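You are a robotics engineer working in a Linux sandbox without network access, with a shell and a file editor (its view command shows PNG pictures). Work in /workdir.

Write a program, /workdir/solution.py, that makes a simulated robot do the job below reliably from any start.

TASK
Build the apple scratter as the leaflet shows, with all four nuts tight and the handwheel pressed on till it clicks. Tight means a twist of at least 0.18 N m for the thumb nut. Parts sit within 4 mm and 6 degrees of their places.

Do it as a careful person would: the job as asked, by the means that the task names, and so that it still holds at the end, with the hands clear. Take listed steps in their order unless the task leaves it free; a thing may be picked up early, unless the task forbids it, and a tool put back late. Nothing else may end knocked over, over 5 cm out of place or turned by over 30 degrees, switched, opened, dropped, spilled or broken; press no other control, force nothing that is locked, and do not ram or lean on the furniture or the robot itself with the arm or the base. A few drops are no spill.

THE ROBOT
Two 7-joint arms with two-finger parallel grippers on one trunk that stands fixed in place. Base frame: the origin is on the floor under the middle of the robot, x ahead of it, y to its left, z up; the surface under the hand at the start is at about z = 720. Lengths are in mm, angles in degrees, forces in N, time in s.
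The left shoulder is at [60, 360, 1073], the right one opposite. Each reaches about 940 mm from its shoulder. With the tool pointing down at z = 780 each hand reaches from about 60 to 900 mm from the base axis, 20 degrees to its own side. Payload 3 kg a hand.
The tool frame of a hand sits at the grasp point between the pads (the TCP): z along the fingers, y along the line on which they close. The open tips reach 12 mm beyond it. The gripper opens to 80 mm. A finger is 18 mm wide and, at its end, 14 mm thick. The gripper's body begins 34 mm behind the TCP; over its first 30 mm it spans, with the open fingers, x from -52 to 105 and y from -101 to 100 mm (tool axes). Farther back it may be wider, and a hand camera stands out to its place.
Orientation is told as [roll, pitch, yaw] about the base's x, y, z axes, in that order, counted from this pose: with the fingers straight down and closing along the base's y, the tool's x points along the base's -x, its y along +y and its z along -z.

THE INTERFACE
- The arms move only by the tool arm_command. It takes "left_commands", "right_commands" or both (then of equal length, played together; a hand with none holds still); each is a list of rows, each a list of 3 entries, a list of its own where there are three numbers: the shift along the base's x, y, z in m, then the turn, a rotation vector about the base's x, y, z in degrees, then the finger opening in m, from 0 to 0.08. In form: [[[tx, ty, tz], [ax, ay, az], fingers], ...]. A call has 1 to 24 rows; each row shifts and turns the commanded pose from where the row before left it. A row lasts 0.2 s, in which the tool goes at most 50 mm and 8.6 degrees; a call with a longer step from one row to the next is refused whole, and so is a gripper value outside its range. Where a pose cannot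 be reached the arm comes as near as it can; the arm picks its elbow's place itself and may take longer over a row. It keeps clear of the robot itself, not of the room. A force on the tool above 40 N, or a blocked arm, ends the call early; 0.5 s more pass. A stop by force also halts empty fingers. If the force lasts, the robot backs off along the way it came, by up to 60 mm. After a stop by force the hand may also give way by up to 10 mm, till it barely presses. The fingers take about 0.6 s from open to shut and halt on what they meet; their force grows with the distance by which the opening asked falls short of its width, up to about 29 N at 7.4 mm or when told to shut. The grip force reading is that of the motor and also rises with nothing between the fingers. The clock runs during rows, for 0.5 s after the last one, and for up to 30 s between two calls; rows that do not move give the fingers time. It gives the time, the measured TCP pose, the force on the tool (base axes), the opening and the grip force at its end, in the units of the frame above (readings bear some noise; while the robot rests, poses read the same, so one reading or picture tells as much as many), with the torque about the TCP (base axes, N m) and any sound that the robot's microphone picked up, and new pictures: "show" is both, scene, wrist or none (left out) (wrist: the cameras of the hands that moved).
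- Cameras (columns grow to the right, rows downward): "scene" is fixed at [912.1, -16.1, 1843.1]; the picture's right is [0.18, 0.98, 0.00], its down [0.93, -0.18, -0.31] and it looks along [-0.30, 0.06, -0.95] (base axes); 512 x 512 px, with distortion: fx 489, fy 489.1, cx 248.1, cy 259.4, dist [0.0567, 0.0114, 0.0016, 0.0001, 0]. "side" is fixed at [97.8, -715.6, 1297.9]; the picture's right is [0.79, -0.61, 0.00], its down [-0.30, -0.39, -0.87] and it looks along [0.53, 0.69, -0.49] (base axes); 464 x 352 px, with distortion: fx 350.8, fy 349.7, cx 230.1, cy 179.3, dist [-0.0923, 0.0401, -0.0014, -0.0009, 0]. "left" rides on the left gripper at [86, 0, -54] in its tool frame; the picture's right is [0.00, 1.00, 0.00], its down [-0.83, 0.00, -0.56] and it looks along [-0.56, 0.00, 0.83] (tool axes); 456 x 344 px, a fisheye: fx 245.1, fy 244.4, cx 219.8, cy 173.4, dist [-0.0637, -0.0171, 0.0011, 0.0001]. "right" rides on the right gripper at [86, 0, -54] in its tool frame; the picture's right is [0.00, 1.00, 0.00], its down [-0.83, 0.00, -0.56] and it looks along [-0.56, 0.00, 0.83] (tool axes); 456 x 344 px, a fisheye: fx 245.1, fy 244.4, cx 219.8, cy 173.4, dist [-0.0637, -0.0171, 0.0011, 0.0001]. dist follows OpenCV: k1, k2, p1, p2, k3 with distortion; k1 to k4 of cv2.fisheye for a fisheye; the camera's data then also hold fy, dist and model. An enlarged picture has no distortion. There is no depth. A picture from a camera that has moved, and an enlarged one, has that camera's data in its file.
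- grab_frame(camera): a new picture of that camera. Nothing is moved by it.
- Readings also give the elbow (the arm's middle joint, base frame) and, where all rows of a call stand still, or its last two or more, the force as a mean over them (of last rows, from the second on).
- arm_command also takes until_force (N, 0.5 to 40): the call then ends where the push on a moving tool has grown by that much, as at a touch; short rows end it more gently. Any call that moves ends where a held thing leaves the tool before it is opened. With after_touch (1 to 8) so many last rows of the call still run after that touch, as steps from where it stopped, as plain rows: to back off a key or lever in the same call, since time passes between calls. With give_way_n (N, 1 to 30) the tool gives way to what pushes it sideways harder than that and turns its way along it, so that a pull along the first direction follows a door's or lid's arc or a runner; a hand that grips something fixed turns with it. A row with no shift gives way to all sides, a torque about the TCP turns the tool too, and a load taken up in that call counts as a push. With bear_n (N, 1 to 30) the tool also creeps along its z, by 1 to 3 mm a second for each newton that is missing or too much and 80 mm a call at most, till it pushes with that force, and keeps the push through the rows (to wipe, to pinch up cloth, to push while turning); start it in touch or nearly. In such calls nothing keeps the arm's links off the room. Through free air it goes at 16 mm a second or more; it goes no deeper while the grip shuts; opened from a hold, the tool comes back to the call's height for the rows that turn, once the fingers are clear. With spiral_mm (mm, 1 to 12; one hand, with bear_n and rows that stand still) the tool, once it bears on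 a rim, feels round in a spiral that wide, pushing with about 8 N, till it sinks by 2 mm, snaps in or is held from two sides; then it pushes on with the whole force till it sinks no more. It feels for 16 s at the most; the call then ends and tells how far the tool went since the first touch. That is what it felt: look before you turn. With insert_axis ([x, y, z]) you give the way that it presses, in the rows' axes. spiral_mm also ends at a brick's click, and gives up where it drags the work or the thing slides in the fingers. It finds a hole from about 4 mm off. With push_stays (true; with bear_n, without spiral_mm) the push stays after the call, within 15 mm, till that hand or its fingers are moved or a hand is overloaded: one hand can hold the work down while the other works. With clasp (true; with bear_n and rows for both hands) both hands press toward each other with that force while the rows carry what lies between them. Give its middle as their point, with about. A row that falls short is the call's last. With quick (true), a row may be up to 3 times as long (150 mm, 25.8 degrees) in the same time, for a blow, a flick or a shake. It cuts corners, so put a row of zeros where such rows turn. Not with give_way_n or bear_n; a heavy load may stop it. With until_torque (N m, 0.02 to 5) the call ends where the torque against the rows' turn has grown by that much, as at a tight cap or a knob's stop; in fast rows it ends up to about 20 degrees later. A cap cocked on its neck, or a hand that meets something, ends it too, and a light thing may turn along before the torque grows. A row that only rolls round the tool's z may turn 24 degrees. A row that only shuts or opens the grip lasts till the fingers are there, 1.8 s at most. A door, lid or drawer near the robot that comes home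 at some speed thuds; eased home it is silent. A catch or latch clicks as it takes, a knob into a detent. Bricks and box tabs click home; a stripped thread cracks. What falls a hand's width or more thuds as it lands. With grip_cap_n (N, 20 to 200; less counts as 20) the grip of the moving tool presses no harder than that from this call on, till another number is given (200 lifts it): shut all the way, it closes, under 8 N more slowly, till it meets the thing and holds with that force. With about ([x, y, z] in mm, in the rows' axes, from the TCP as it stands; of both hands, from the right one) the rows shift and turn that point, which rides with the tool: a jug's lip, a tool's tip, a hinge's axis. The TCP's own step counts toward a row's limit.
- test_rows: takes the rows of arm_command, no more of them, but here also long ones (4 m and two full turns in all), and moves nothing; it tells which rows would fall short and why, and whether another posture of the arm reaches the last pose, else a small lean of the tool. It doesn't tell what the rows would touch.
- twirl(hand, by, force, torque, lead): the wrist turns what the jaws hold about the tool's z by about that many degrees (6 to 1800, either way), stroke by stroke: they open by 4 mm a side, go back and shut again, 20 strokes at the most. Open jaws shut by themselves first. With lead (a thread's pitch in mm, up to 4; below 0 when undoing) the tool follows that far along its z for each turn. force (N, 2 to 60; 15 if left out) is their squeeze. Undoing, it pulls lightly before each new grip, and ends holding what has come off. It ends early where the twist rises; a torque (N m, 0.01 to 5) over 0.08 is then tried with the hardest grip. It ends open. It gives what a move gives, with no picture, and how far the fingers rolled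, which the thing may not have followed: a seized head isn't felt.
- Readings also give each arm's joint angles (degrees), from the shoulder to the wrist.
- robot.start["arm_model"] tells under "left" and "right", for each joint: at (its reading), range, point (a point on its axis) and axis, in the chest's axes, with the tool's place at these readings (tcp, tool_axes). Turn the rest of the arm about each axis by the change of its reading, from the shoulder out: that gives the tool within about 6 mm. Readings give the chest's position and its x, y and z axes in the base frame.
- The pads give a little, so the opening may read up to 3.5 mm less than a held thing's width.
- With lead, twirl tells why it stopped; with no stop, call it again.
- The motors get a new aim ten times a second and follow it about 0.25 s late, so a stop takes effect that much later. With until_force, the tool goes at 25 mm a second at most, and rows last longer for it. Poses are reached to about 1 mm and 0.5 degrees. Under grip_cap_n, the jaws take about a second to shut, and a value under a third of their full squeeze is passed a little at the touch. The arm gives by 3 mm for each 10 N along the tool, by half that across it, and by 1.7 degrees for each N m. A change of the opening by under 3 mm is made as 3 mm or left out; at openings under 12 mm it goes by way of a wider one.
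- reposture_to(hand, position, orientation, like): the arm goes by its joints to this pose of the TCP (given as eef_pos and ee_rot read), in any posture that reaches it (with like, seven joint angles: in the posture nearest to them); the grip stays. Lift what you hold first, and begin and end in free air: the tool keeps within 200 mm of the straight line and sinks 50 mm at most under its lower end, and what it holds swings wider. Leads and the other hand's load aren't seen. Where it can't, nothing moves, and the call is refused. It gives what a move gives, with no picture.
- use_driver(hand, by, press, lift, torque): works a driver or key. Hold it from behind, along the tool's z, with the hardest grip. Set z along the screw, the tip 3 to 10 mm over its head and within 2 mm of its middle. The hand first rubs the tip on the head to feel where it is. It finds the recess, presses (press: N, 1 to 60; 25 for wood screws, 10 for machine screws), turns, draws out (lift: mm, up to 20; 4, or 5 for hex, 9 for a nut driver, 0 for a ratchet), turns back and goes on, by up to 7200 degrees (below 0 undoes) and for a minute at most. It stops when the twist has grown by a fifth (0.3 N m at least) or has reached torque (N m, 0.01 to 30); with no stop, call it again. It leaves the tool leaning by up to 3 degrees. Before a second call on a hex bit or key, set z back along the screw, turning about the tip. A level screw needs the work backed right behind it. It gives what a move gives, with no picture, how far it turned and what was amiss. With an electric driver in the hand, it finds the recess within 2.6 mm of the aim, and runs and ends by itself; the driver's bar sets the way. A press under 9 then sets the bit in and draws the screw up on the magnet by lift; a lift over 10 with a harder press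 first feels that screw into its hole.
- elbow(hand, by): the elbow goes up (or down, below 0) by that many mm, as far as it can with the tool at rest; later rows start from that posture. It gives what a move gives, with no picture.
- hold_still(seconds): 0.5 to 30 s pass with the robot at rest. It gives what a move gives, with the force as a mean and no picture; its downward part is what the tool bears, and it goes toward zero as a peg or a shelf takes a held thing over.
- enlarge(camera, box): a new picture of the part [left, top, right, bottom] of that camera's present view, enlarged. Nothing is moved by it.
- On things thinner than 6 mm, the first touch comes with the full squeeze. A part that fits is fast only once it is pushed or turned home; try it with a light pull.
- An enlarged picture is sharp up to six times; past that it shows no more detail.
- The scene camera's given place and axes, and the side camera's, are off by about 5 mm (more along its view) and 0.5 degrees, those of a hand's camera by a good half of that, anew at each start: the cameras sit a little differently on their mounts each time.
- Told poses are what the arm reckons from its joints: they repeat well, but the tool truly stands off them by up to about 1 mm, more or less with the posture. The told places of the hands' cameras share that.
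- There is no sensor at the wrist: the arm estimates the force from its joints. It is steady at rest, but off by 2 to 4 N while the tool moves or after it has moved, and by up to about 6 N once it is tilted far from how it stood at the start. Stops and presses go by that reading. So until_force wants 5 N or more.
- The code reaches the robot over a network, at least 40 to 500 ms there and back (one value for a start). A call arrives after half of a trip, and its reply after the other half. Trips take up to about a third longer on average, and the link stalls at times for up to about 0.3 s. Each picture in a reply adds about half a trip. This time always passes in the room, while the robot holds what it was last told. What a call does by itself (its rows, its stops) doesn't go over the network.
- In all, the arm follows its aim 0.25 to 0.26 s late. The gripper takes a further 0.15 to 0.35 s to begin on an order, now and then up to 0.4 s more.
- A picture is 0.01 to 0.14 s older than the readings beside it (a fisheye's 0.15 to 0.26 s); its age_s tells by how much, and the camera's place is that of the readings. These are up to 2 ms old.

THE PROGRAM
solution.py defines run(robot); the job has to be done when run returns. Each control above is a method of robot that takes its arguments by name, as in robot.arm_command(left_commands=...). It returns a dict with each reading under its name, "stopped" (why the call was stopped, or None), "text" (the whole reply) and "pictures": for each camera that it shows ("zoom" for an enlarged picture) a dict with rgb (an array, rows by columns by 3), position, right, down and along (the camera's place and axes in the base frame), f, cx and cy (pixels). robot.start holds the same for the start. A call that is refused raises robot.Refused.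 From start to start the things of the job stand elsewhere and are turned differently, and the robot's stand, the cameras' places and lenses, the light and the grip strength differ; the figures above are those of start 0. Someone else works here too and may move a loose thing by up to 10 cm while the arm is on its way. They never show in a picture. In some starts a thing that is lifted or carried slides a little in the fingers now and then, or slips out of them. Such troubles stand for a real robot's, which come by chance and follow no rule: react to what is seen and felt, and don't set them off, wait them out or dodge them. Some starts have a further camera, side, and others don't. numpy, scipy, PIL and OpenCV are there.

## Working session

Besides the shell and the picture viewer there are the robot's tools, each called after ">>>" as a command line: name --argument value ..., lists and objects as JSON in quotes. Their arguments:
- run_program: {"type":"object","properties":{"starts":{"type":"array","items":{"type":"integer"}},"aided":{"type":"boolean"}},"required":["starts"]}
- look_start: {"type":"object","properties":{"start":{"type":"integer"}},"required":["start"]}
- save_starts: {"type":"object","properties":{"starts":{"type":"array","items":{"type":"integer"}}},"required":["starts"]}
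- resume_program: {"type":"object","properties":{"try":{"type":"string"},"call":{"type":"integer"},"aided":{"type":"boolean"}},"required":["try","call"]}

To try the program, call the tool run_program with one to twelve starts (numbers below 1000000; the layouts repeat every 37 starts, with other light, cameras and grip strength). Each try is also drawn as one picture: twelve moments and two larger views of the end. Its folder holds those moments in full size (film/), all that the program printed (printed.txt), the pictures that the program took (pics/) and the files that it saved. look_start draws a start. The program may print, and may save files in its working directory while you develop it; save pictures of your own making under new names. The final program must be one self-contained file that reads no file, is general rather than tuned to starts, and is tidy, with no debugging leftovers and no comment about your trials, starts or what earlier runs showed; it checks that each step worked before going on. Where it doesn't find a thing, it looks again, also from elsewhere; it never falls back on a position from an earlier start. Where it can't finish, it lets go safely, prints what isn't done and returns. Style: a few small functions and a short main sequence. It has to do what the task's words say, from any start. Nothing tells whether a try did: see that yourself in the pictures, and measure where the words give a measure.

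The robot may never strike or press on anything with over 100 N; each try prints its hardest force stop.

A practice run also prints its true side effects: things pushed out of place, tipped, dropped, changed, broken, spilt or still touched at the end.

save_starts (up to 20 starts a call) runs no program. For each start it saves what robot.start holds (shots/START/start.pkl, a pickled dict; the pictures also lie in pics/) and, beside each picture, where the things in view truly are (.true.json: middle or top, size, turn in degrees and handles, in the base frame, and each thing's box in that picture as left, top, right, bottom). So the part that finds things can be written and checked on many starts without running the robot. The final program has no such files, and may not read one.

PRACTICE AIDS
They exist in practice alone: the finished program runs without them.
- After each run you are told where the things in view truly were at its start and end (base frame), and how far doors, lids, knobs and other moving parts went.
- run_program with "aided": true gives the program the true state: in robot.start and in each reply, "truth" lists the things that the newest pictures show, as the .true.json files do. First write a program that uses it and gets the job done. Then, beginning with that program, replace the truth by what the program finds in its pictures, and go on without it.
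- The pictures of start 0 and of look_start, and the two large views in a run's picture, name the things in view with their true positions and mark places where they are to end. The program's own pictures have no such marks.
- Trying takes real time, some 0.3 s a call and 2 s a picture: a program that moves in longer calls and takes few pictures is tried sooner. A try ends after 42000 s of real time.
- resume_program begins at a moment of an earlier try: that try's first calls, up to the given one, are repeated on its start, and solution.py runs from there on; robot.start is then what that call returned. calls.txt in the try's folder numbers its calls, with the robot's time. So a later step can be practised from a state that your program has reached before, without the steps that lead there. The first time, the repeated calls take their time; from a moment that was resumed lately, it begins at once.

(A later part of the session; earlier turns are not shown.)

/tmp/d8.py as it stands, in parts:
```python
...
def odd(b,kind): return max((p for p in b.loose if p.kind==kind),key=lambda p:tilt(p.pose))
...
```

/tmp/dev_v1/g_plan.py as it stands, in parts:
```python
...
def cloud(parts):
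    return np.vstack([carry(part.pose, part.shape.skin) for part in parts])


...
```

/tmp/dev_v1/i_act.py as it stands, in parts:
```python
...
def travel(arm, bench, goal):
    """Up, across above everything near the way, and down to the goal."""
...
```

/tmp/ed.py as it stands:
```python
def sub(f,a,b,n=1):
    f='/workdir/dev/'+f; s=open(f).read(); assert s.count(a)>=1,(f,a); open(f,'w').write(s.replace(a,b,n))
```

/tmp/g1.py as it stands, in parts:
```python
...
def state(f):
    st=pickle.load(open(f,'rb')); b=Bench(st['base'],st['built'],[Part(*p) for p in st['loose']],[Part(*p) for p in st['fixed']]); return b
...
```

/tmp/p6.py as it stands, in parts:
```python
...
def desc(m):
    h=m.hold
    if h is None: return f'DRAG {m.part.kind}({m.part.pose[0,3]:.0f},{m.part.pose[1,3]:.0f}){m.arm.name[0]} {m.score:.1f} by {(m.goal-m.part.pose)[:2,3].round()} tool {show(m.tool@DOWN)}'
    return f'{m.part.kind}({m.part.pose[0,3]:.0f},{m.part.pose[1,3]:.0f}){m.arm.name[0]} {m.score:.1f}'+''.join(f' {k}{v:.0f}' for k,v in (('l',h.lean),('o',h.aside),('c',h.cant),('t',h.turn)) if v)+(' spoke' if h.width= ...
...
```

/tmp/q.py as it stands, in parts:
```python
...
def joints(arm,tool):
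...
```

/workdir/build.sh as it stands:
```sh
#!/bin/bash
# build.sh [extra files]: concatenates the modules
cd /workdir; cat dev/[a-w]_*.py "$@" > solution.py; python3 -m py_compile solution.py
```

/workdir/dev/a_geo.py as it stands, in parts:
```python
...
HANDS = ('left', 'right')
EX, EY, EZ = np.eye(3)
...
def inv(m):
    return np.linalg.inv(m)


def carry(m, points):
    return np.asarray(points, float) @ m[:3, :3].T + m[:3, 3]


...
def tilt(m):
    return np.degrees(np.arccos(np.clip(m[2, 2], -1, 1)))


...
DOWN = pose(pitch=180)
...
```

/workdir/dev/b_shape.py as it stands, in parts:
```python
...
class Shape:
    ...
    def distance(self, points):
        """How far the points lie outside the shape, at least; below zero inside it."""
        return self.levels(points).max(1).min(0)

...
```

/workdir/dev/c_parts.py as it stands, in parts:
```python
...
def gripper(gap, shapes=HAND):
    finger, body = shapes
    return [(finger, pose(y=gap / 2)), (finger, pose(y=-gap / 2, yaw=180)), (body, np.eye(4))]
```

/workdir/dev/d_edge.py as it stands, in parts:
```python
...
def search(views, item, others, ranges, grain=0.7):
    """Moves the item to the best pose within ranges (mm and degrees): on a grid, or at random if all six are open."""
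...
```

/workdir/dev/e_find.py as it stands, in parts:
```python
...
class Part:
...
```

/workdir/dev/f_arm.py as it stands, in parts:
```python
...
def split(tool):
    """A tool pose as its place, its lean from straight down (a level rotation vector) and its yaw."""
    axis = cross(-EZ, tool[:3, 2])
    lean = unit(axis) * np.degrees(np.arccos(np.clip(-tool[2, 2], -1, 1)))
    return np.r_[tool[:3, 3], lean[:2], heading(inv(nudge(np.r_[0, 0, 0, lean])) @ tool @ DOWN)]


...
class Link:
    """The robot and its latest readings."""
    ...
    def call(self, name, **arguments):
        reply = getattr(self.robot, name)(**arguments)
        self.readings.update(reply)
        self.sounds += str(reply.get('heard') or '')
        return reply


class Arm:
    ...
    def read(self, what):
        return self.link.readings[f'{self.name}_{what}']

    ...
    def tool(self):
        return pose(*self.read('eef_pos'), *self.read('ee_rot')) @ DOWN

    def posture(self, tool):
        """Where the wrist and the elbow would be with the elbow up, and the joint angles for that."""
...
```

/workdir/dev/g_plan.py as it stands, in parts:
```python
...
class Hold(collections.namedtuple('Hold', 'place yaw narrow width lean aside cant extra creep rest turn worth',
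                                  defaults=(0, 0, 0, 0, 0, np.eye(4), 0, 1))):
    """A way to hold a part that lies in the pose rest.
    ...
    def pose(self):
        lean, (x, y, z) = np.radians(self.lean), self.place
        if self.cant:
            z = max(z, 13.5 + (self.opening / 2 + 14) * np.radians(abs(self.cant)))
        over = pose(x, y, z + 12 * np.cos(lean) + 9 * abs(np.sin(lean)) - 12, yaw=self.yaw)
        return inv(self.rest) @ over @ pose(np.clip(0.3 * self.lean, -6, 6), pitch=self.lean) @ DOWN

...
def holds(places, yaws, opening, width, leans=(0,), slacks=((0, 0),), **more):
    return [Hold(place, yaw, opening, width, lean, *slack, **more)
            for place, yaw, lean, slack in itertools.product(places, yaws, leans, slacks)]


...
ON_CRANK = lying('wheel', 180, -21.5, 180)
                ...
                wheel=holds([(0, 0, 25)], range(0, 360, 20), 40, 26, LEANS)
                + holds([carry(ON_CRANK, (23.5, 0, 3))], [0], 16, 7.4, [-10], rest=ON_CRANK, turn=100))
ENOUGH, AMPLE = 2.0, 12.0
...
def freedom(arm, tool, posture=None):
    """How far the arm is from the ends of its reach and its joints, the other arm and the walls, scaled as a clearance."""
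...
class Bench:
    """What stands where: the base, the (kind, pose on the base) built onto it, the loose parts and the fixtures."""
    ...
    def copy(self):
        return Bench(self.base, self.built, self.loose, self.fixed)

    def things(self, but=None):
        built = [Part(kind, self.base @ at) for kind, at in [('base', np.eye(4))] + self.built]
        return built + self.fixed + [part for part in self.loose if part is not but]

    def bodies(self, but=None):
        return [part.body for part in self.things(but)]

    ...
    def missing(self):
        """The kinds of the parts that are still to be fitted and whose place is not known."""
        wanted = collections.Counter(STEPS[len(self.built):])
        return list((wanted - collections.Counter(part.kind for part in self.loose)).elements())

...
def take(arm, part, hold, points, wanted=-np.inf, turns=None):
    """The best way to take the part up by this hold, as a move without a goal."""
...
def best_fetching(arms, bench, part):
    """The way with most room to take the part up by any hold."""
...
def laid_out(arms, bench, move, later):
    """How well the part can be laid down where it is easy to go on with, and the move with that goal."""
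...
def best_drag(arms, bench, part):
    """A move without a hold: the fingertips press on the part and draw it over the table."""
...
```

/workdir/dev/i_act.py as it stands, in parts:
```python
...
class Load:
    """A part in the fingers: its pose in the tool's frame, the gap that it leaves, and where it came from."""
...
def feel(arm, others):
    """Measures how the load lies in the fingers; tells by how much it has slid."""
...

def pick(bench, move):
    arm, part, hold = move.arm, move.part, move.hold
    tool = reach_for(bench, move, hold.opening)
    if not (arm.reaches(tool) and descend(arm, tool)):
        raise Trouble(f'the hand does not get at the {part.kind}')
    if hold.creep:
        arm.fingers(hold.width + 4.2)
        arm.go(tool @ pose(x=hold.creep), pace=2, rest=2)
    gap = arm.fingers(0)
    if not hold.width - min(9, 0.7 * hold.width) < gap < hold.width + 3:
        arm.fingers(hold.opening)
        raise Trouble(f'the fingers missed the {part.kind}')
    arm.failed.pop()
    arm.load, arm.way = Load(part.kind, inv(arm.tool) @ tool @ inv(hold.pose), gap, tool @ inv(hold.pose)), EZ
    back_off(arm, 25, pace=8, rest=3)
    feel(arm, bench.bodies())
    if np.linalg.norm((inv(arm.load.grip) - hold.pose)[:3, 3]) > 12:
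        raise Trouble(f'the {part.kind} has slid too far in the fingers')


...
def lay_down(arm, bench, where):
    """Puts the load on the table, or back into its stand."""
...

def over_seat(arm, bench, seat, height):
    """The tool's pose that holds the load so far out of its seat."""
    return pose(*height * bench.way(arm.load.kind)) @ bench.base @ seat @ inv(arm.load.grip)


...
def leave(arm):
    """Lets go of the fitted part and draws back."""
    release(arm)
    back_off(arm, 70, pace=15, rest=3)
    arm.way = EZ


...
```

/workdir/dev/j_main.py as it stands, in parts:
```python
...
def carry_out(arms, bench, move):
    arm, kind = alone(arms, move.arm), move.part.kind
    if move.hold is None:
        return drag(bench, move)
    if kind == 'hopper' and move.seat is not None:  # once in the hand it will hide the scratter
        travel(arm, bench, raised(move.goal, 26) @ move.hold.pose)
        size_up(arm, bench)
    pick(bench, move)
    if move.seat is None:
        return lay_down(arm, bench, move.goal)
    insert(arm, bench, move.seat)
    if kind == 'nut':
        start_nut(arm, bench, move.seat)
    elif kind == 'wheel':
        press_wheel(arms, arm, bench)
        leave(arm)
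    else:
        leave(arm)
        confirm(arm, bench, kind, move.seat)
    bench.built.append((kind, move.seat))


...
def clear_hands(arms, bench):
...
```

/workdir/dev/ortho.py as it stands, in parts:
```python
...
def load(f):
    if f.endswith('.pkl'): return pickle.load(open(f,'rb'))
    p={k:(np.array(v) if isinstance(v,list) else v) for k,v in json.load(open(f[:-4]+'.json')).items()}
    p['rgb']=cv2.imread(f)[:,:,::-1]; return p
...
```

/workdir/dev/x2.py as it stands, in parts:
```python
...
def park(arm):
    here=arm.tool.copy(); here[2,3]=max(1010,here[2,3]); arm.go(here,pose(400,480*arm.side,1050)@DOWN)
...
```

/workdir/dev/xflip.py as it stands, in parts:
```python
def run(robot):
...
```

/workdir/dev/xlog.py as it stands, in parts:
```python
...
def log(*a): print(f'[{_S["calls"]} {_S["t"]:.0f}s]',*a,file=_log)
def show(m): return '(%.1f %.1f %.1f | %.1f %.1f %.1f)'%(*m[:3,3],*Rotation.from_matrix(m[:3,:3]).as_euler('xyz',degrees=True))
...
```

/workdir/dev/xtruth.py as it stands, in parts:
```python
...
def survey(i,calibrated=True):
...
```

```bash
cd /workdir; for i in 0 1 2 3; do echo "== $i"; grep -v "FOUND\|survey\|GUESSES" runs/032_start$i/log.txt | sed 's/the force on the tool changed.*heard/F heard/' | cut -c1-215 | head -$([ $i = 0 ] && echo 50 || echo 26); done
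```

```text
== 0
[51 92s]    #1 calibrate [ 3.77  2.2  -0.    0.   -0.    0.02] m=0.75/5.09 [ 0.21  1.88  4.83 -0.02  0.17  0.31] [-0.7   2.09 -6.73 -0.35 -0.03 -0.19]
[54 98s] WHEEL (810.9 -306.3 720.4 | 0.0 0.0 -126.3)
[54 98s] STAGE wheel right score 9.8 from (810.9 -306.3 720.4 | 0.0 0.0 -126.3) tool (811.3 -312.3 747.9 | -0.0 -22.0 93.7) open 40 l-22 o0 c0 t112 to (736.3 -462.2 801.4 | 122.2 -45.3 -69.1)
[61 133s]    #2 sight [-3.28 -3.31 -0.02 -0.   -0.    1.09] m=0.05/0.56
[61 133s] TROUBLE in pick the wheel is not where it was
[98 209s] BEST wheel (726.0 -271.8 722.3 | 0.0 0.0 -128.4) m=0.73/1.99
[98 209s] WHEEL (726.0 -271.8 722.3 | 0.0 0.0 -128.4)
[98 209s] STAGE wheel right score 11.2 from (726.0 -271.8 722.3 | 0.0 0.0 -128.4) tool (731.3 -274.6 749.8 | -0.0 -22.0 151.6) open 40 l-22 o0 c0 t112 to (735.5 -462.2 801.0 | 112.3 9.3 -41.2)
[101 222s]    #4 sight [ 0.27 -0.5  -1.04 -0.   -0.    0.38] m=0.74/0.61
[109 237s]    #5 feel gap 25.3 [-0.03 -0.03  0.84  0.09 -0.29  0.43] m=0.78/0.38
[120 268s]    #6 feel gap 25.3 [ 0.43 -0.16  0.33  0.06 -0.14  0.01] m=0.76/0.38
[128 286s]    #7 sight [-6.56 -2.37  0.01  0.   -0.   -3.61] m=0.09/0.60
[128 286s] TROUBLE in lay_down the wheel is not where it was
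[130 294s]       arm_command in ['park', 'must_go'] STOP None heard thud F [1.7, 1.3, 0.5] T [-0.17, 0.41, 0.03] at [452.1, -489.5, 1065.8]
[165 355s] BEST wheel (495.7 -505.8 754.8 | 174.9 -21.6 -82.3) m=0.83/1.36
[165 355s] WHEEL (495.7 -505.8 754.8 | 174.9 -21.6 -82.3)
[165 355s] STAGE wheel right score 6.6 from (495.7 -505.8 754.8 | 174.9 -21.6 -82.3) tool (498.9 -531.5 762.1 | 4.8 -9.7 95.0) open 16 l-10 o0 c0 t100 to (379.1 -480.0 765.9 | -0.0 -58.5 180.0)
[169 392s]    #9 sight [-0.43 -0.85 -0.49 -0.   -0.   -0.08] m=0.77/0.40
[179 412s]    #10 feel gap 7.8 [-0.17  0.19  0.94  0.02 -0.38 -0.35] m=0.76/0.18
[182 422s]       arm_command in ['travel', 'must_go'] STOP stopped in row 7 (right hand): the held thing left the tool; the commanded pose is now the measured one heard None F [-1.3, -0.6, 1.1] T [0.1, -0.14, -0.02]
[182 422s] TROUBLE in travel the right hand was stopped: stopped in row 7 (right hand): the held thing left the tool; the commanded pose is now the measured one
[221 488s] BEST wheel (427.4 -452.2 755.0 | -174.8 -21.6 -173.1) m=0.78/1.49
[221 488s] WHEEL (427.4 -452.2 755.0 | -174.8 -21.6 -173.1)
[221 488s] STAGE wheel right score 3.8 from (427.4 -452.2 755.0 | -174.8 -21.6 -173.1) tool (401.7 -455.6 762.2 | -4.9 -9.8 9.7) open 16 l-10 o0 c0 t100 to (379.1 -480.0 765.9 | -0.0 -58.5 180.0)
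[226 528s]    #12 sight [-1.02 -0.17 -0.42  0.   -0.   -0.1 ] m=0.68/0.40
[235 546s]    #13 feel gap 7.8 [ 0.33  0.02  1.34  0.01 -0.41  0.3 ] m=0.75/0.17
[242 564s] REFUSED reposture_to it found no way there; nothing moved
[243 565s] REFUSED reposture_to it found no way there; nothing moved
[244 567s] REFUSED reposture_to it found no way there; nothing moved
[244 567s]       drift -60 -> -107 z 797 [  89.    9. -107.  131. -162.  -33. -103.] [-10.  16.   0. 168.   4. -23.  93.]
[246 570s] TROUBLE in travel the right hand falls short
[248 575s] REFUSED reposture_to it found no way there; nothing moved
[249 576s] REFUSED reposture_to it found no way there; nothing moved
[250 577s] REFUSED reposture_to it found no way there; nothing moved
[250 577s]       drift -164 -> -165 z 847 [ 145.   -8. -165.  148. -111.   -2. -210.] [ -4.   9.   0. 163.   9. -15.  46.]
[252 580s] TROUBLE in travel the right hand falls short
[290 645s] BEST wheel (538.1 -422.3 754.7 | 175.2 -21.5 153.2) m=0.80/1.36
[290 645s] WHEEL (538.1 -422.3 754.7 | 175.2 -21.5 153.2)
[290 645s] STAGE wheel right score 3.8 from (538.1 -422.3 754.7 | 175.2 -21.5 153.2) tool (515.0 -410.4 761.9 | 4.5 -9.9 -29.3) open 16 l-10 o0 c0 t100 to (379.1 -480.0 765.9 | -0.0 -58.5 180.0)
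[296 688s]    #15 sight [-0.6  -0.01 -0.37 -0.   -0.   -0.36] m=0.65/0.40
[306 707s]    #16 feel gap 7.8 [ 0.42  0.51  0.51  0.08 -0.46  0.16] m=0.75/0.16
[311 722s]       drift -43 -> -26 z 801 [ 17. -13. -26. 153.  17.  -0.  57.] [-12.  25.   0. 129. 169.  14. -96.]
[314 733s] REFUSED reposture_to it found no way there; nothing moved
[314 733s] REFUSED reposture_to it found no way there; nothing moved
[314 733s] REFUSED reposture_to it found no way there; nothing moved
[316 735s]    #17 feel gap 7.8 [ 0.4  -0.09  0.41  0.11  0.21  0.14] m=0.74/0.15
[320 740s] TROUBLE in lay_down the right hand falls short
[324 756s] REFUSED reposture_to it found no way there; nothing moved
[325 757s] REFUSED reposture_to it found no way there; nothing moved
[326 758s] REFUSED reposture_to it found no way there; nothing moved
== 1
[50 80s]    #1 calibrate [0.88 2.22 0.   0.   0.   0.14] m=0.73/5.16 [ 1.26 -0.74  1.11 -0.23  0.02 -0.07] [ 2.95 -1.5   2.98 -0.23  0.09 -0.01]
[58 91s] WHEEL (813.5 -365.1 719.7 | -0.0 0.0 121.8)
[58 91s] STAGE wheel right score 9.2 from (813.5 -365.1 719.7 | -0.0 0.0 121.8) tool (812.6 -371.0 747.2 | -0.0 -22.0 81.8) open 40 l-22 o0 c0 t112 to (336.8 -241.1 807.6 | 122.2 45.3 114.1)
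[66 123s]    #2 sight [ 0.36  0.08  0.38  0.    0.   -0.6 ] m=0.76/0.58
[72 132s]    #3 feel gap 25.6 [ 0.28 -0.03 -0.36 -0.23 -0.44  0.02] m=0.78/0.32
[78 150s]    #4 feel gap 25.6 [ 0.62 -0.09  0.49  0.06  0.22  0.04] m=0.83/0.32
[84 161s]    #5 sight [-5.75  1.2   0.02  0.    0.    2.39] m=0.13/0.39
[84 161s] TROUBLE in lay_down the wheel is not where it was
[86 167s]       arm_command in ['park', 'must_go'] STOP None heard thud F [0.8, -0.4, -0.7] T [0.1, 0.07, 0.01] at [399.6, -479.3, 1080.9]
[122 231s] BEST wheel (319.1 -556.9 753.5 | 174.7 -21.5 -72.6) m=0.81/1.38
[122 231s] WHEEL (319.1 -556.9 753.5 | 174.7 -21.5 -72.6)
[122 231s] STAGE wheel right score 5.3 from (319.1 -556.9 753.5 | 174.7 -21.5 -72.6) tool (326.6 -581.8 760.7 | 5.0 -9.9 104.6) open 16 l-10 o0 c0 t100 to (339.1 60.0 765.9 | -0.0 -58.5 180.0)
[125 249s]    #7 sight [ 0.   -1.07 -0.36  0.    0.   -0.01] m=0.75/0.40
[132 260s]    #8 feel gap 7.8 [ 0.04  0.12  0.52  0.03 -0.39  0.33] m=0.73/0.13
[140 288s]       drift -39 -> 1 z 825 [ 76.  -4.   1. 144. -90.  70. -40.] [ 77.  29.   0. 135. -98.  72. -13.]
[143 293s]    #9 feel gap 7.8 [ 0.33 -1.26  0.46 -0.02  0.13 -0.4 ] m=0.70/0.14
[146 300s]       arm_command in ['lay_down'] STOP stopped in row 5 (right hand): F heard None F [3.7, -1.2, -3.2] T [0.14, -0.45, -0.14] at [327.1, 59.2, 793.5]
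[149 304s]    #10 sight [-4.11  4.83  0.02 -0.   -0.   -1.38] m=0.08/0.44
[149 304s] TROUBLE in lay_down the wheel is not where it was
[294 535s] BEST wheel (970.2 -530.1 719.9 | -0.0 0.0 103.7) m=0.00/1.78
[309 570s] BEST wheel (973.0 -428.4 720.0 | -0.0 0.0 -120.7) m=0.00/1.90
[325 600s] BEST wheel (975.2 -308.1 720.0 | -0.0 0.0 175.8) m=0.00/1.93
[364 678s] BEST wheel (974.4 -524.8 719.9 | 0.0 -0.0 -29.1) m=0.00/1.81
[378 712s] BEST wheel (969.3 -419.3 720.0 | 0.0 0.0 93.2) m=0.00/1.97
[394 744s] BEST wheel (975.9 -307.7 720.1 | -0.0 -0.0 173.2) m=0.00/1.92
[479 903s] BEST wheel (504.2 651.1 720.0 | 0.0 0.0 86.3) m=0.00/2.01
== 2
[52 87s]    #1 calibrate [2.85 2.61 0.   0.   0.   0.05] m=0.71/5.12 [ 1.61  0.52  4.1  -0.15 -0.06 -0.06] [ 0.21 -2.95 -2.64 -0.02  0.16  0.15]
[57 96s] WHEEL (829.9 -285.1 719.7 | -0.0 -0.0 -8.7)
[57 96s] STAGE wheel right score 8.3 from (829.9 -285.1 719.7 | -0.0 -0.0 -8.7) tool (827.9 -290.8 747.2 | -0.0 -22.0 71.3) open 40 l-22 o0 c0 t112 to (395.5 -497.8 801.0 | -112.3 9.3 41.2)
[66 128s]    #2 sight [ 0.29  0.91  0.63  0.    0.   -0.38] m=0.74/0.60
[72 138s]    #3 feel gap 25.3 [ 0.13  0.08 -0.15 -0.07 -0.31 -0.12] m=0.72/0.36
[75 152s]       drift -25 -> 0 z 826 [ 20.  17.   0. 107. -21.  36. -55.] [ 17.  39.   0. 106. -44.  17. -32.]
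[79 166s]       drift -58 -> -0 z 815 [ 15. -14.  -0. 148. -84.  41. -31.] [  16.   21.    0.  141. -113.   46.   10.]
[83 175s]    #4 feel gap 25.3 [ 0.69 -0.3   0.27  0.01 -0.02  0.13] m=0.74/0.36
[89 186s] TROUBLE in lay_down the right hand falls short
[92 196s]       arm_command in ['park', 'must_go'] STOP None heard thud F [-0.4, 0.7, 0.2] T [0.02, -0.02, -0.02] at [418.7, -475.9, 1067.2]
[131 269s] BEST wheel (442.3 -523.0 753.1 | 179.4 -21.6 160.0) m=0.74/1.35
[131 269s] WHEEL (442.3 -523.0 753.1 | 179.4 -21.6 160.0)
[131 269s] STAGE wheel right score 4.6 from (442.3 -523.0 753.1 | 179.4 -21.6 160.0) tool (417.9 -514.1 760.3 | 0.6 -9.9 -20.4) open 16 l-10 o0 c0 t100 to (339.1 0.0 765.9 | -0.0 -58.5 180.0)
[136 291s]    #6 sight [ 0.21  0.85 -0.27 -0.   -0.   -0.26] m=0.62/0.41
[142 301s]    #7 feel gap 7.8 [ 0.42  0.28  0.07  0.01 -0.25  0.33] m=0.72/0.14
[145 316s]       drift -25 -> 0 z 816 [  8. -31.   0. 156.  -3.  50. -19.] [ -3.   5.   0. 164. -51.   4.  19.]
[148 325s]       drift 30 -> 4 z 820 [ 37.   6.   4. 160.  -5.  14. -40.] [ 42.   6.   0. 160.  -2.  13. -43.]
[153 337s]    #8 feel gap 7.8 [ 0.12 -0.06  0.1   0.08 -0.05  0.15] m=0.73/0.14
[156 344s]       arm_command in ['lay_down'] STOP stopped in row 5 (right hand): F heard None F [-1.3, 2.4, 3.6] T [0.18, 0.54, -0.22] at [327.1, 1.1, 792.4]
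[159 348s]    #9 sight [ 5.85 -2.19  0.01  0.   -0.    4.01] m=0.11/0.40
[159 348s] TROUBLE in lay_down the wheel is not where it was
[303 600s] BEST wheel (972.3 -504.1 720.0 | -0.0 -0.0 -92.0) m=0.00/1.80
[318 638s] BEST wheel (974.3 -387.9 720.0 | -0.0 0.0 100.0) m=0.00/1.93
[357 722s] BEST wheel (972.2 -387.8 720.0 | -0.0 0.0 24.8) m=0.00/1.97
[372 760s] BEST wheel (970.8 -501.0 720.0 | -0.0 0.0 -173.0) m=0.00/1.86
[560 1112s] BEST wheel (975.6 -270.9 720.0 | -0.0 -0.0 30.9) m=0.00/1.92
== 3
[50 79s]    #1 calibrate [ 4.02  5.21  0.   -0.   -0.    0.06] m=0.73/5.18 [-3.4  -0.25  5.45 -0.23  0.2  -0.  ] [ 3.3   2.49  1.57 -0.05  0.21  0.34]
[53 85s] WHEEL (885.0 -255.1 720.5 | -0.0 0.0 125.2)
[53 85s] STAGE wheel right score 7.7 from (885.0 -255.1 720.5 | -0.0 0.0 125.2) tool (880.8 -259.4 747.9 | -0.0 -22.0 45.2) open 40 l-22 o0 c0 t112 to (377.8 -135.5 801.0 | 112.3 9.3 -131.2)
[62 119s]    #2 sight [-0.47  0.79 -0.06  0.   -0.   -0.34] m=0.73/0.61
[70 133s]    #3 feel gap 25.3 [ 0.34  0.35 -0.16 -0.04 -0.41  0.08] m=0.75/0.37
[77 156s]    #4 feel gap 25.3 [ 0.19  0.17  0.   -0.    0.08  0.08] m=0.72/0.37
[83 167s]    #5 sight [ 5.82  6.73 -0.07  0.    0.   -0.29] m=0.12/0.60
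[83 167s] TROUBLE in lay_down the wheel is not where it was
[85 175s]       arm_command in ['park', 'must_go'] STOP None heard thud F [-2.1, -0.6, 1.1] T [0.24, -0.2, -0.04] at [383.3, -402.2, 1065.6]
[114 230s]       drift 54 -> 7 z 1010 [ 44. -24.   7. 149.   4.  56. 119.] [ 51. -21.   0. 151.   0.  51. 121.]
[124 243s] BEST wheel (334.2 -122.4 721.1 | 0.0 0.0 163.8) m=0.73/1.90
[124 243s] WHEEL (334.2 -122.4 721.1 | 0.0 0.0 163.8)
[124 243s] STAGE wheel left score 9.6 from (334.2 -122.4 721.1 | 0.0 0.0 163.8) tool (337.6 -127.3 748.6 | 0.0 -22.0 123.8) open 40 l-22 o0 c0 t112 to (383.2 181.1 807.6 | 122.2 45.3 -65.9)
[132 267s]    #7 sight [-1.7  -0.35 -0.27 -0.   -0.   -0.17] m=0.78/0.59
[140 280s]    #8 feel gap 25.4 [ 0.21  0.54 -0.1  -0.03  0.02 -0.03] m=0.84/0.32
[143 290s]       drift -44 -> 2 z 808 [  61.  -17.    2.  147.  -52.   52. -112.] [ 58.  18.   0. 143. -84.  37. -72.]
[147 299s]    #9 feel gap 25.4 [0.7  0.05 0.07 0.14 0.01 0.06] m=0.79/0.32
[153 309s]    #10 sight [ 0.37 -4.85  0.02 -0.   -0.    3.59] m=0.15/0.38
[153 309s] TROUBLE in lay_down the wheel is not where it was
[162 325s]       reposture_to in ['straighten', 'swing'] STOP None heard thud F [2.2, -0.7, 0.0] T [-0.03, 0.3, -0.19] at [410.7, 430.0, 1079.8]
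[322 581s] BEST wheel (220.1 -559.2 720.0 | -0.0 0.0 101.3) m=0.10/1.86
[327 605s]       drift 65 -> 2 z 1010 [ 36. -32.   2. 155.   1.  57. 107.] [ 38. -29.   0. 157.   0.  52. 108.]
[332 613s]       drift -51 -> 0 z 1010 [-17. -32.   0. 154.  -0.  58. -56.] [-16. -29.   0. 157.  -0.  52. -56.]
[337 618s] BEST wheel (211.7 -292.2 720.0 | 0.0 -0.0 -30.3) m=0.05/1.92
[365 686s]       drift 40 -> 1 z 1010 [ 25. -32.   1. 155.   0.  57.  95.] [ 26. -29.   0. 157.  -0.  52.  96.]
[370 694s]       drift -54 -> -2 z 1010 [-32. -32.  -2. 155.  -1.  57. -72.] [-33. -30.   0. 158.   0.  52. -73.]
```

View /workdir/runs/032_start1/film.png

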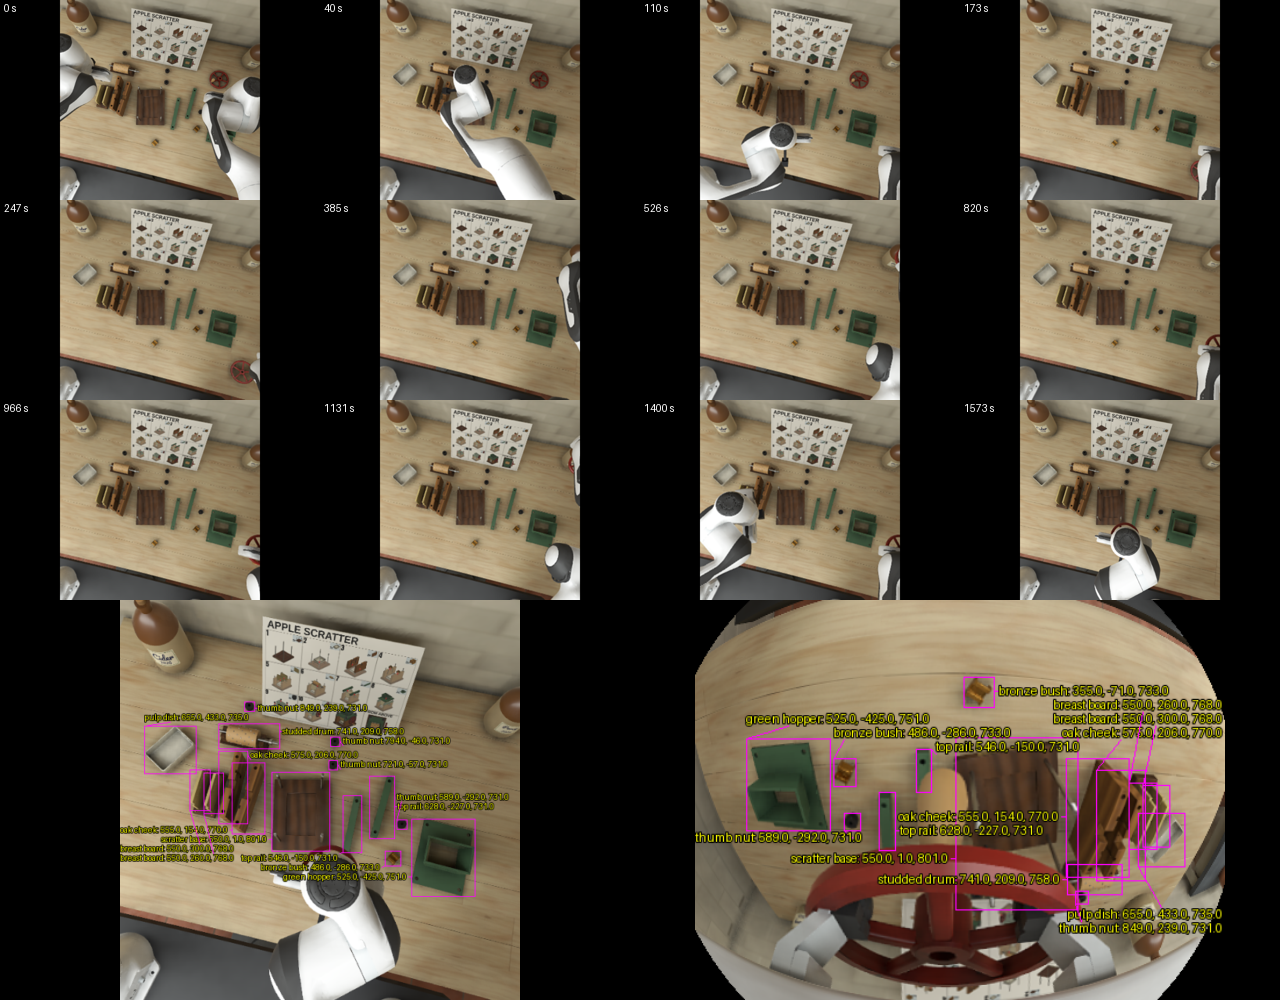

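```bash
cd /workdir; python3 - <<'E'
import glob,re,collections
tot=collections.Counter(); runs=collections.Counter()
for f in sorted(glob.glob('runs/0[12]*/log.txt')+glob.glob('runs/030*/log.txt')):
    L=open(f).read().split('\n'); cur=None; run=f.split('/')[1]; runs[run[:3]]+=1
    for i,l in enumerate(L):
        m=re.search(r'\] (FIT|STAGE|DRAG) (\w+)',l)
        if m: cur=m.group(2)
        if cur=='wheel' and ('left the tool' in l and 'STOP' in l or 'SLIP' in l):
            b=next((x for x in L[i:] if 'BEST wheel' in x and float(re.search(r'm=([\d.]+)',x).group(1))>0.5),'-')
            print(run,'H' if 'SLIP' in l else 'N',l[-26:],b[12:])
print(runs)
E
```

```text
022_start37 N at [627.9, -171.0, 1041.8] 
022_start50 N  at [407.4, -423.4, 977.4] 
027_start14 H .1 744.5 | -0.1 -0.5 -8.9)  BEST wheel (591.1 -192.0 722.1 | 0.0 -0.0 -13.1) m=0.70/2.01
027_start2 H 8.2 754.3 | 7.7 1.4 -18.7)  BEST wheel (785.4 -275.6 720.7 | 0.0 -0.0 -21.5) m=0.71/1.99
027_start22 H 2 763.0 | 12.4 -11.4 43.9)  BEST wheel (581.6 -293.6 721.3 | 0.0 0.0 38.6) m=0.73/1.94
027_start9 H 0 774.4 | -6.6 -5.7 -27.1) EST wheel (542.0 -121.8 721.2 | -0.0 -0.0 -25.9) m=0.73/1.92
028_start11 H .8 946.7 | 0.1 -0.1 -66.3)  BEST wheel (888.0 -604.9 753.3 | -174.8 -21.5 -3.6) m=0.79/1.37
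028_start13 N  at [435.7, -344.0, 768.7]  BEST wheel (424.4 -368.7 721.5 | 0.0 -0.0 64.2) m=0.74/1.98
028_start18 H  777.0 | 14.8 39.2 -109.9) EST wheel (848.4 -350.9 720.1 | 0.0 0.0 -109.5) m=0.75/1.92
028_start3 H 4.3 751.1 | 5.0 1.7 137.1) EST wheel (814.4 -239.5 722.0 | -0.0 0.0 143.5) m=0.70/1.95
028_start5 N  at [511.2, -148.3, 796.4]  BEST wheel (526.6 -125.7 721.0 | 0.0 0.0 14.7) m=0.71/1.99
029_start102 N  at [500.6, -291.6, 769.0]  BEST wheel (464.2 -328.6 721.3 | 0.0 -0.0 100.6) m=0.72/1.99
029_start111 N  at [664.1, -202.2, 802.5]  BEST wheel (711.5 -194.6 721.2 | -0.0 0.0 -129.4) m=0.70/1.98
030_start116 N  at [584.3, -142.6, 946.8]  BEST wheel (605.4 -57.3 721.5 | -0.0 -0.0 -130.7) m=0.71/1.93
030_start120 N  at [544.9, -104.8, 799.8]  BEST wheel (553.5 -49.5 722.0 | -0.0 -0.0 -43.7) m=0.74/1.89
Counter({'022': 12, '026': 12, '027': 12, '028': 12, '029': 12, '030': 12, '023': 8, '020': 2, '025': 2})
```

```bash
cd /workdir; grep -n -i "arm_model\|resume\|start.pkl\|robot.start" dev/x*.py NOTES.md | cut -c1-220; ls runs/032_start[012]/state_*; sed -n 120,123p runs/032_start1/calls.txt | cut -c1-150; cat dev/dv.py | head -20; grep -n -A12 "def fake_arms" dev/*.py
```

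```text
dev/x1.py:4:    return [pose(*t['centre'][:2],t['foot_top_z'][0],yaw=t['yaw']) for t in link.robot.start['truth'] if t['name']==name]
dev/x2.py:10:    s0=pickle.load(open('/workdir/shots/1/start.pkl','rb'))
dev/x2.py:12:        start={**s0,**{k:v for k,v in robot.start.items() if k!='pictures'}}
dev/x3.py:4:    t=[t for t in robot.start['truth'] if t['name']=='scratter base']
dev/x4.py:8:            v=View(robot.start['pictures'][cam]); c=carry(R.tool,[[0,0,-150]]); u=v.project(c)[0]; h=230*v.lens['f']/np.linalg.norm(c[0]-v.pose[:3,3]); H,W=v.rgb.shape[:2]
dev/x4.py:18:        r=link.call('test_rows',right_commands=R.rows(poses)); print(lean,r['text'][:260],[k for k in r if k not in link.robot.start])
dev/x6.py:5:    print(robot.start['arm_model']['right']['range'])
dev/xlib.py:22:        s.r=robot; s.last=robot.start; s.gap={'left':80,'right':80}; s.pics=dict(robot.start['pictures']); s.truth={}
dev/xlib.py:23:        s.note(robot.start)
dev/xtruth.py:11:def start(i): return pickle.load(open(f'/workdir/shots/{i}/start.pkl','rb'))
runs/032_start0/state_128.pkl
runs/032_start0/state_154.pkl
runs/032_start0/state_165.pkl
runs/032_start0/state_182.pkl
runs/032_start0/state_208.pkl
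runs/032_start0/state_221.pkl
runs/032_start0/state_246.pkl
runs/032_start0/state_252.pkl
runs/032_start0/state_279.pkl
runs/032_start0/state_290.pkl
runs/032_start0/state_320.pkl
runs/032_start0/state_338.pkl
runs/032_start0/state_363.pkl
runs/032_start0/state_376.pkl
runs/032_start0/state_399.pkl
runs/032_start0/state_401.pkl
runs/032_start0/state_435.pkl
runs/032_start0/state_460.pkl
runs/032_start0/state_472.pkl
runs/032_start0/state_485.pkl
runs/032_start0/state_510.pkl
runs/032_start0/state_522.pkl
runs/032_start0/state_529.pkl
runs/032_start0/state_54.pkl
runs/032_start0/state_553.pkl
runs/032_start0/state_566.pkl
runs/032_start0/state_573.pkl
runs/032_start0/state_597.pkl
runs/032_start0/state_61.pkl
runs/032_start0/state_611.pkl
runs/032_start0/state_619.pkl
runs/032_start0/state_643.pkl
runs/032_start0/state_657.pkl
runs/032_start0/state_665.pkl
runs/032_start0/state_691.pkl
runs/032_start0/state_704.pkl
runs/032_start0/state_714.pkl
runs/032_start0/state_86.pkl
runs/032_start0/state_98.pkl
runs/032_start1/state_109.pkl
runs/032_start1/state_122.pkl
runs/032_start1/state_149.pkl
runs/032_start1/state_177.pkl
runs/032_start1/state_202.pkl
runs/032_start1/state_228.pkl
runs/032_start1/state_254.pkl
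runs/032_start1/state_280.pkl
runs/032_start1/state_349.pkl
runs/032_start1/state_418.pkl
runs/032_start1/state_439.pkl
runs/032_start1/state_465.pkl
runs/032_start1/state_504.pkl
runs/032_start1/state_530.pkl
runs/032_start1/state_554.pkl
runs/032_start1/state_577.pkl
runs/032_start1/state_58.pkl
runs/032_start1/state_627.pkl
runs/032_start1/state_698.pkl
runs/032_start1/state_720.pkl
runs/032_start1/state_746.pkl
runs/032_start1/state_785.pkl
runs/032_start1/state_811.pkl
runs/032_start1/state_836.pkl
runs/032_start1/state_84.pkl
runs/032_start2/state_117.pkl
runs/032_start2/state_131.pkl
runs/032_start2/state_159.pkl
runs/032_start2/state_188.pkl
runs/032_start2/state_213.pkl
runs/032_start2/state_239.pkl
runs/032_start2/state_264.pkl
runs/032_start2/state_289.pkl
runs/032_start2/state_342.pkl
runs/032_start2/state_397.pkl
runs/032_start2/state_421.pkl
runs/032_start2/state_446.pkl
runs/032_start2/state_471.pkl
runs/032_start2/state_497.pkl
runs/032_start2/state_522.pkl
runs/032_start2/state_546.pkl
runs/032_start2/state_57.pkl
runs/032_start2/state_600.pkl
runs/032_start2/state_667.pkl
runs/032_start2/state_688.pkl
runs/032_start2/state_713.pkl
runs/032_start2/state_738.pkl
runs/032_start2/state_764.pkl
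runs/032_start2/state_789.pkl
runs/032_start2/state_89.pkl
120 229.7 s grab_frame
121 231.0 s reposture_to
122 231.1 s enlarge
123 247.1 s arm_command
import glob,pickle,json,sys,time,os
for _f in sorted(glob.glob('/workdir/dev/[a-w]_*.py')): exec(compile(open(_f).read(),_f,'exec'))
np.set_printoptions(suppress=True,precision=2,linewidth=200)
def load(f):
    if f.endswith('.pkl'): return pickle.load(open(f,'rb'))
    p={k:(np.array(v) if isinstance(v,list) else v) for k,v in json.load(open(f[:-4]+'.json')).items()}
    p['rgb']=cv2.imread(f)[:,:,::-1]; return p
def tile(ims,cols,out='/tmp/a.png'):
    H=max(i.shape[0] for i in ims);W=max(i.shape[1] for i in ims)
    o=np.zeros((H*((len(ims)+cols-1)//cols),W*cols,3),np.uint8)
    for k,i in enumerate(ims): o[k//cols*H:k//cols*H+i.shape[0],k%cols*W:k%cols*W+i.shape[1]]=i
    cv2.imwrite(out,o)
def draw(view,items,others=(),scale=1,label='',gamma=0.75):
    im=(255*(view.rgb[:,:,::-1]/255)**gamma).astype(np.uint8).copy()
    if scale!=1: im=cv2.resize(im,None,fx=scale,fy=scale,interpolation=cv2.INTER_CUBIC)
    for e in gather([view],items,others,2):
        w=e.nearest(np.zeros(e.count),max(0.4,e.pixel))[1]
        for q,k in zip((view.project(e.points)+.5)*scale-.5,w):
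            cv2.circle(im,(int(q[0]*16),int(q[1]*16)),14,(255,255,0) if k>.4 else (255,0,255),-1,cv2.LINE_AA,4)
    cv2.putText(im,label,(3,14),0,.45,(0,255,255))
dev/xtruth.py:30:def fake_arms():
dev/xtruth.py-31-    class Rb: start=start(1)
dev/xtruth.py-32-    link=Link(Rb()); return [Arm(link,h) for h in HANDS]
```

```bash
cd /workdir; ls shots | tr '\n' ' '; python3 - <<'E'
exec(open('/tmp/ed.py').read())
sub('g_plan.py',"holds([carry(ON_CRANK, (23.5, 0, 3))], [0], 16, 7.4, [-10], rest=ON_CRANK, turn=100))","holds([carry(ON_CRANK, (26, 0, 2))], [0], 16, 7.4, rest=ON_CRANK))")
sub('i_act.py','''def pick(bench, move):
    arm, part, hold''','''def pick(bench, move, giver=None):
    """Takes the part up, or out of the giver's hand."""
    arm, part, hold''')
sub('i_act.py','''    arm.load, arm.way = Load(part.kind, inv(arm.tool) @ tool @ inv(hold.pose), gap, tool @ inv(hold.pose)), EZ
''','''    where, arm.way = tool @ inv(hold.pose), EZ
    arm.load = Load(part.kind, inv(arm.tool) @ where, gap, move.goal if giver else where)
    if giver:
        giver.way = -giver.tool[:3, 2]
        leave(giver)
        park(giver)
''')
sub('i_act.py','''def over_seat(arm''','''def hand_over(arms, bench, giver):
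    """Rights the handwheel: the hand that has it by a spoke shows its hub to the other, which lays it down."""
    shown = pose(470, 0, 980, yaw=90 * giver.side) @ pose(pitch=68.5) @ ON_CRANK
    travel(giver, bench, shown @ inv(giver.load.grip))
    feel(giver, bench.bodies())
    points, wheel = cloud(bench.things()), Part('wheel', giver.tool @ giver.load.grip)
    bench.loose.append(wheel)
    move = take(arms[arms[0] is giver], wheel, Hold((0, 0, 25), 180, 40, 26), points)
    move = laid_out(arms, bench, move._replace(goal=giver.load.home), bench)[1]
    pick(bench, move, giver)
    lay_down(move.arm, bench, move.goal)


def over_seat(arm''')
sub('j_main.py','''    if move.seat is None:
        return lay_down''','''    if kind == 'wheel' and move.part.pose[2, 2] < 0:
        return hand_over(arms, bench, arm)
    if move.seat is None:
        return lay_down''')
E
cat > dev/xres.py <<'E'


def resumed(robot):
    name=open('/tmp/res.txt').read().strip(); st=pickle.load(open(f'/workdir/runs/{name}.pkl','rb'))
    s0=pickle.load(open(f'/workdir/shots/{name.split("/")[0].split("start")[1]}/start.pkl','rb'))
    class R:
        start={**s0,**{k:v for k,v in robot.start.items() if k!='pictures'}}
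        def __getattr__(s,k): return getattr(robot,k)
    link=Link(R()); link.call('hold_still',seconds=0.5); arms=[Arm(link,n) for n in HANDS]
    for a,m,s,o in zip(arms,st['mounts'],st['shifts'],st['openings']): a.mount_error.pose,a.shifts,a.opening=m,s,o
    b=Bench(st['base'],st['built'],[Part(*p) for p in st['loose']],[Part(*p) for p in st['fixed']]); b.thread=st['thread']
    _S.update(arms=arms,bench=b); return arms,b
def run(robot):
    arms,bench=resumed(robot)
    for k in range(4):
        try:
            if bench.missing(): survey(arms,bench,k)
            w=[p for p in bench.loose if p.kind=='wheel']
            if not w: break
            w=w[0]; print('WHEEL',show(w.pose))
            if tilt(w.pose)<10: break
            move=best_fetching(arms,bench,w)
            carry_out(arms,bench,laid_out(arms,bench,move,bench)[1] if move.score>0 else best_drag(arms,bench,w))
        except (Trouble,robot.Refused) as e: print('Trouble:',e)
        except Exception: print(traceback.format_exc()); break
        clear_hands(arms,bench)
E
cat > /tmp/t1.py <<'E'
exec(open('/tmp/d8.py').read())
b=state('/workdir/runs/032_start1/state_122.pkl'); p=odd(b,'wheel'); m=best_fetching(arms,b,p); print(desc(m), laid_out(arms,b,m,b)[0]); b.loose.remove(p)
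for giver in arms:
    shown = pose(470, 0, 980, yaw=90 * giver.side) @ pose(pitch=68.5) @ ON_CRANK; t=shown@m.hold.pose
    print(show(shown),show(t@DOWN),giver.posture(t).joints.round(),freedom(giver,t))
    w=Part('wheel',shown); c=b.copy(); pts=cloud(c.things()); c.loose.append(w); tk=arms[arms[0] is giver]
    mv=take(tk,w,Hold((0,0,25),180,40,26),pts); print(desc(mv),show(mv.tool@DOWN),tk.posture(mv.tool).joints.round()); s,mv=laid_out(arms,c,mv,c); print(s,show(mv.goal))
    G=np.vstack([carry(t@at,s.skin) for s,at in gripper(20)]); print([s.distance(carry(inv(mv.tool@at),G)).min() for s,at in gripper(40)+gripper(26)])
E
python3 /tmp/t1.py; echo 032_start1/state_122 > /tmp/res.txt; ./build.sh dev/xlog.py dev/xres.py
```

```text
0 1 10 11 12 13 14 15 16 17 18 19 2 20 21 22 23 24 25 26 27 28 29 3 30 31 32 33 34 35 36 4 5 6 7 8 9 wheel(319,-557)r 4.3 spoke 6.899901988127693
(470.0 34.0 981.7 | 90.00 -90.00 0.00) (470.0 32.0 1007.7 | -0.00 68.50 90.00) [ 24.  -1.   0. 142.  95.  58.  42.] 10.773952928946503
wheel(470,34)r 7.9 (470.0 9.0 981.7 | 90.00 90.00 0.00) [ 24.  13.   0. 139. 111.  79.  26.]
6.419409341051671 (378.8 138.8 720.0 | 0.00 0.00 45.00)
[np.float32(4.2282276), np.float32(4.2282276), np.float32(43.036476), np.float32(4.2282276), np.float32(4.2282276), np.float32(43.036476)]
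(470.0 -34.0 981.7 | -90.00 -90.00 0.00) (470.0 -32.0 1007.7 | 0.00 68.50 -90.00) [ 24.  -1.   0. 142.  95.  58.  42.] 10.773952928946503
wheel(470,-34)l 7.9 (470.0 -9.0 981.7 | -90.00 90.00 0.00) [ 24.  13.   0. 139. 111.  79.  26.]
6.371598234166583 (380.0 -221.7 720.0 | 0.00 0.00 90.00)
[np.float32(4.2282276), np.float32(4.2282276), np.float32(43.036476), np.float32(4.2282276), np.float32(4.2282276), np.float32(43.036476)]
```

```bash
cd /workdir; sed -i 's/pose(470, 0, 980, yaw=90 \* giver.side)/pose(410, 0, 1005, yaw=90 * giver.side)/' dev/i_act.py /tmp/t1.py; python3 /tmp/t1.py | head -4; ./build.sh dev/xlog.py dev/xres.py
```

```text
wheel(319,-557)r 4.3 spoke 6.899901988127693
(410.0 34.0 1006.7 | 90.00 -90.00 0.00) (410.0 32.0 1032.7 | -0.00 68.50 90.00) [ 29. -12.   0. 151.  97.  55.  45.] 10.39264843208332
wheel(410,34)r 6.7 (410.0 9.0 1006.7 | 90.00 90.00 0.00) [ 27.   3.   0. 149. 115.  77.  25.]
6.419409341051671 (378.8 138.8 720.0 | 0.00 0.00 45.00)
```

>>> resume_program --try "032_start1" --call 122 --aided true

```text
start 1: the program ran to its end; ended at 356 s after 54 calls; force stops 0; side effects: none; picture: runs/033_start1/film.png
truly, at the start (base frame, mm): scratter base middle [550.0, 1.0, 801.0], turned -78.0 degrees; pulp dish middle [655.0, 433.0, 735.0], turned -121.0 degrees; oak cheek middle [555.0, 154.0, 770.0], turned -93.0 degrees; top rail middle [546.0, -150.0, 731.0], turned -90.0 degrees; bronze bush middle [355.0, -71.0, 733.0], turned -122.0 degrees; oak cheek middle [575.0, 206.0, 770.0], turned 92.0 degrees; top rail middle [628.0, -227.0, 731.0], turned -94.0 degrees; bronze bush middle [486.0, -286.0, 733.0], turned -120.0 degrees; breast board middle [550.0, 300.0, 768.0], turned 0.0 degrees; breast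 board middle [550.0, 260.0, 768.0], turned 0.0 degrees; studded drum middle [741.0, 209.0, 758.0], turned 180.0 degrees; green hopper middle [525.0, -425.0, 751.0], turned 89.0 degrees; thumb nut middle [721.0, -57.0, 731.0], turned -161.0 degrees; thumb nut middle [849.0, 239.0, 731.0], turned -64.0 degrees; thumb nut middle [589.0, -292.0, 731.0], turned -79.0 degrees; thumb nut middle [794.0, -46.0, 731.0], turned -93.0 degrees
truly, at the end (base frame, mm): scratter base middle [550.0, 1.0, 801.0], turned -78.0 degrees; pulp dish middle [655.0, 433.0, 735.0], turned -121.0 degrees; oak cheek middle [555.0, 154.0, 770.0], turned -93.0 degrees; top rail middle [546.0, -150.0, 731.0], turned -90.0 degrees; bronze bush middle [355.0, -71.0, 733.0], turned -122.0 degrees; oak cheek middle [575.0, 206.0, 770.0], turned 92.0 degrees; top rail middle [628.0, -227.0, 731.0], turned -94.0 degrees; bronze bush middle [486.0, -286.0, 733.0], turned -120.0 degrees; breast board middle [550.0, 300.0, 768.0], turned 0.0 degrees; breast board middle [550.0, 260.0, 768.0], turned 0.0 degrees; studded drum middle [741.0, 209.0, 758.0], turned 180.0 degrees; green hopper middle [525.0, -425.0, 751.0], turned 89.0 degrees; thumb nut middle [721.0, -57.0, 731.0], turned -161.0 degrees; thumb nut middle [849.0, 239.0, 731.0], turned -64.0 degrees; thumb nut middle [589.0, -292.0, 731.0], turned -79.0 degrees; thumb nut middle [794.0, -46.0, 731.0], turned -93.0 degrees
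WHEEL (319.1 -556.9 753.5 | 174.7 -21.5 -72.6)
WHEEL (379.8 -222.1 719.9 | -0.0 0.0 90.0)
```

```bash
cd /workdir; cut -c1-200 runs/033_start1/log.txt; echo 032_start0/state_221 > /tmp/res.txt
```

```text
[1 232s] STAGE wheel right score 4.3 from (319.1 -556.9 753.5 | 174.7 -21.5 -72.6) tool (326.4 -580.8 761.2 | 4.9 0.1 105.5) open 16 l0 o0 c0 t0 to (720.0 -349.1 752.2 | -180.0 -21.5 -90.0)
[4 241s]    #1 sight [ 0.22 -0.86 -0.26  0.    0.   -0.11] m=0.76/0.41
[11 253s]    #2 feel gap 7.8 [-0.01  0.06  0.35 -0.02 -0.34  0.15] m=0.82/0.16
[13 262s]       drift 31 -> 2 z 790 [ -14.    8.    2.  161.   47.   26. -102.] [ -12.    8.    0.  161.   47.   26. -102.]
[19 275s]    #3 feel gap 7.8 [-0.05  0.52  0.32 -0.06  0.04  0.36] m=0.83/0.16
[24 289s]    #4 sight [-0.77 -1.17  0.17  0.   -0.   -0.32] m=0.73/0.58
[36 313s]    #5 feel gap 25.8 [ 0.68  0.05  0.01  0.17 -0.7   0.25] m=0.79/0.35
[45 336s]    #6 feel gap 25.8 [-0.31 -0.08  0.07 -0.03  0.29  0.36] m=0.77/0.35
[51 348s]    #7 sight [-0.24 -0.44 -0.09 -0.   -0.   -0.03] m=0.76/0.58
```

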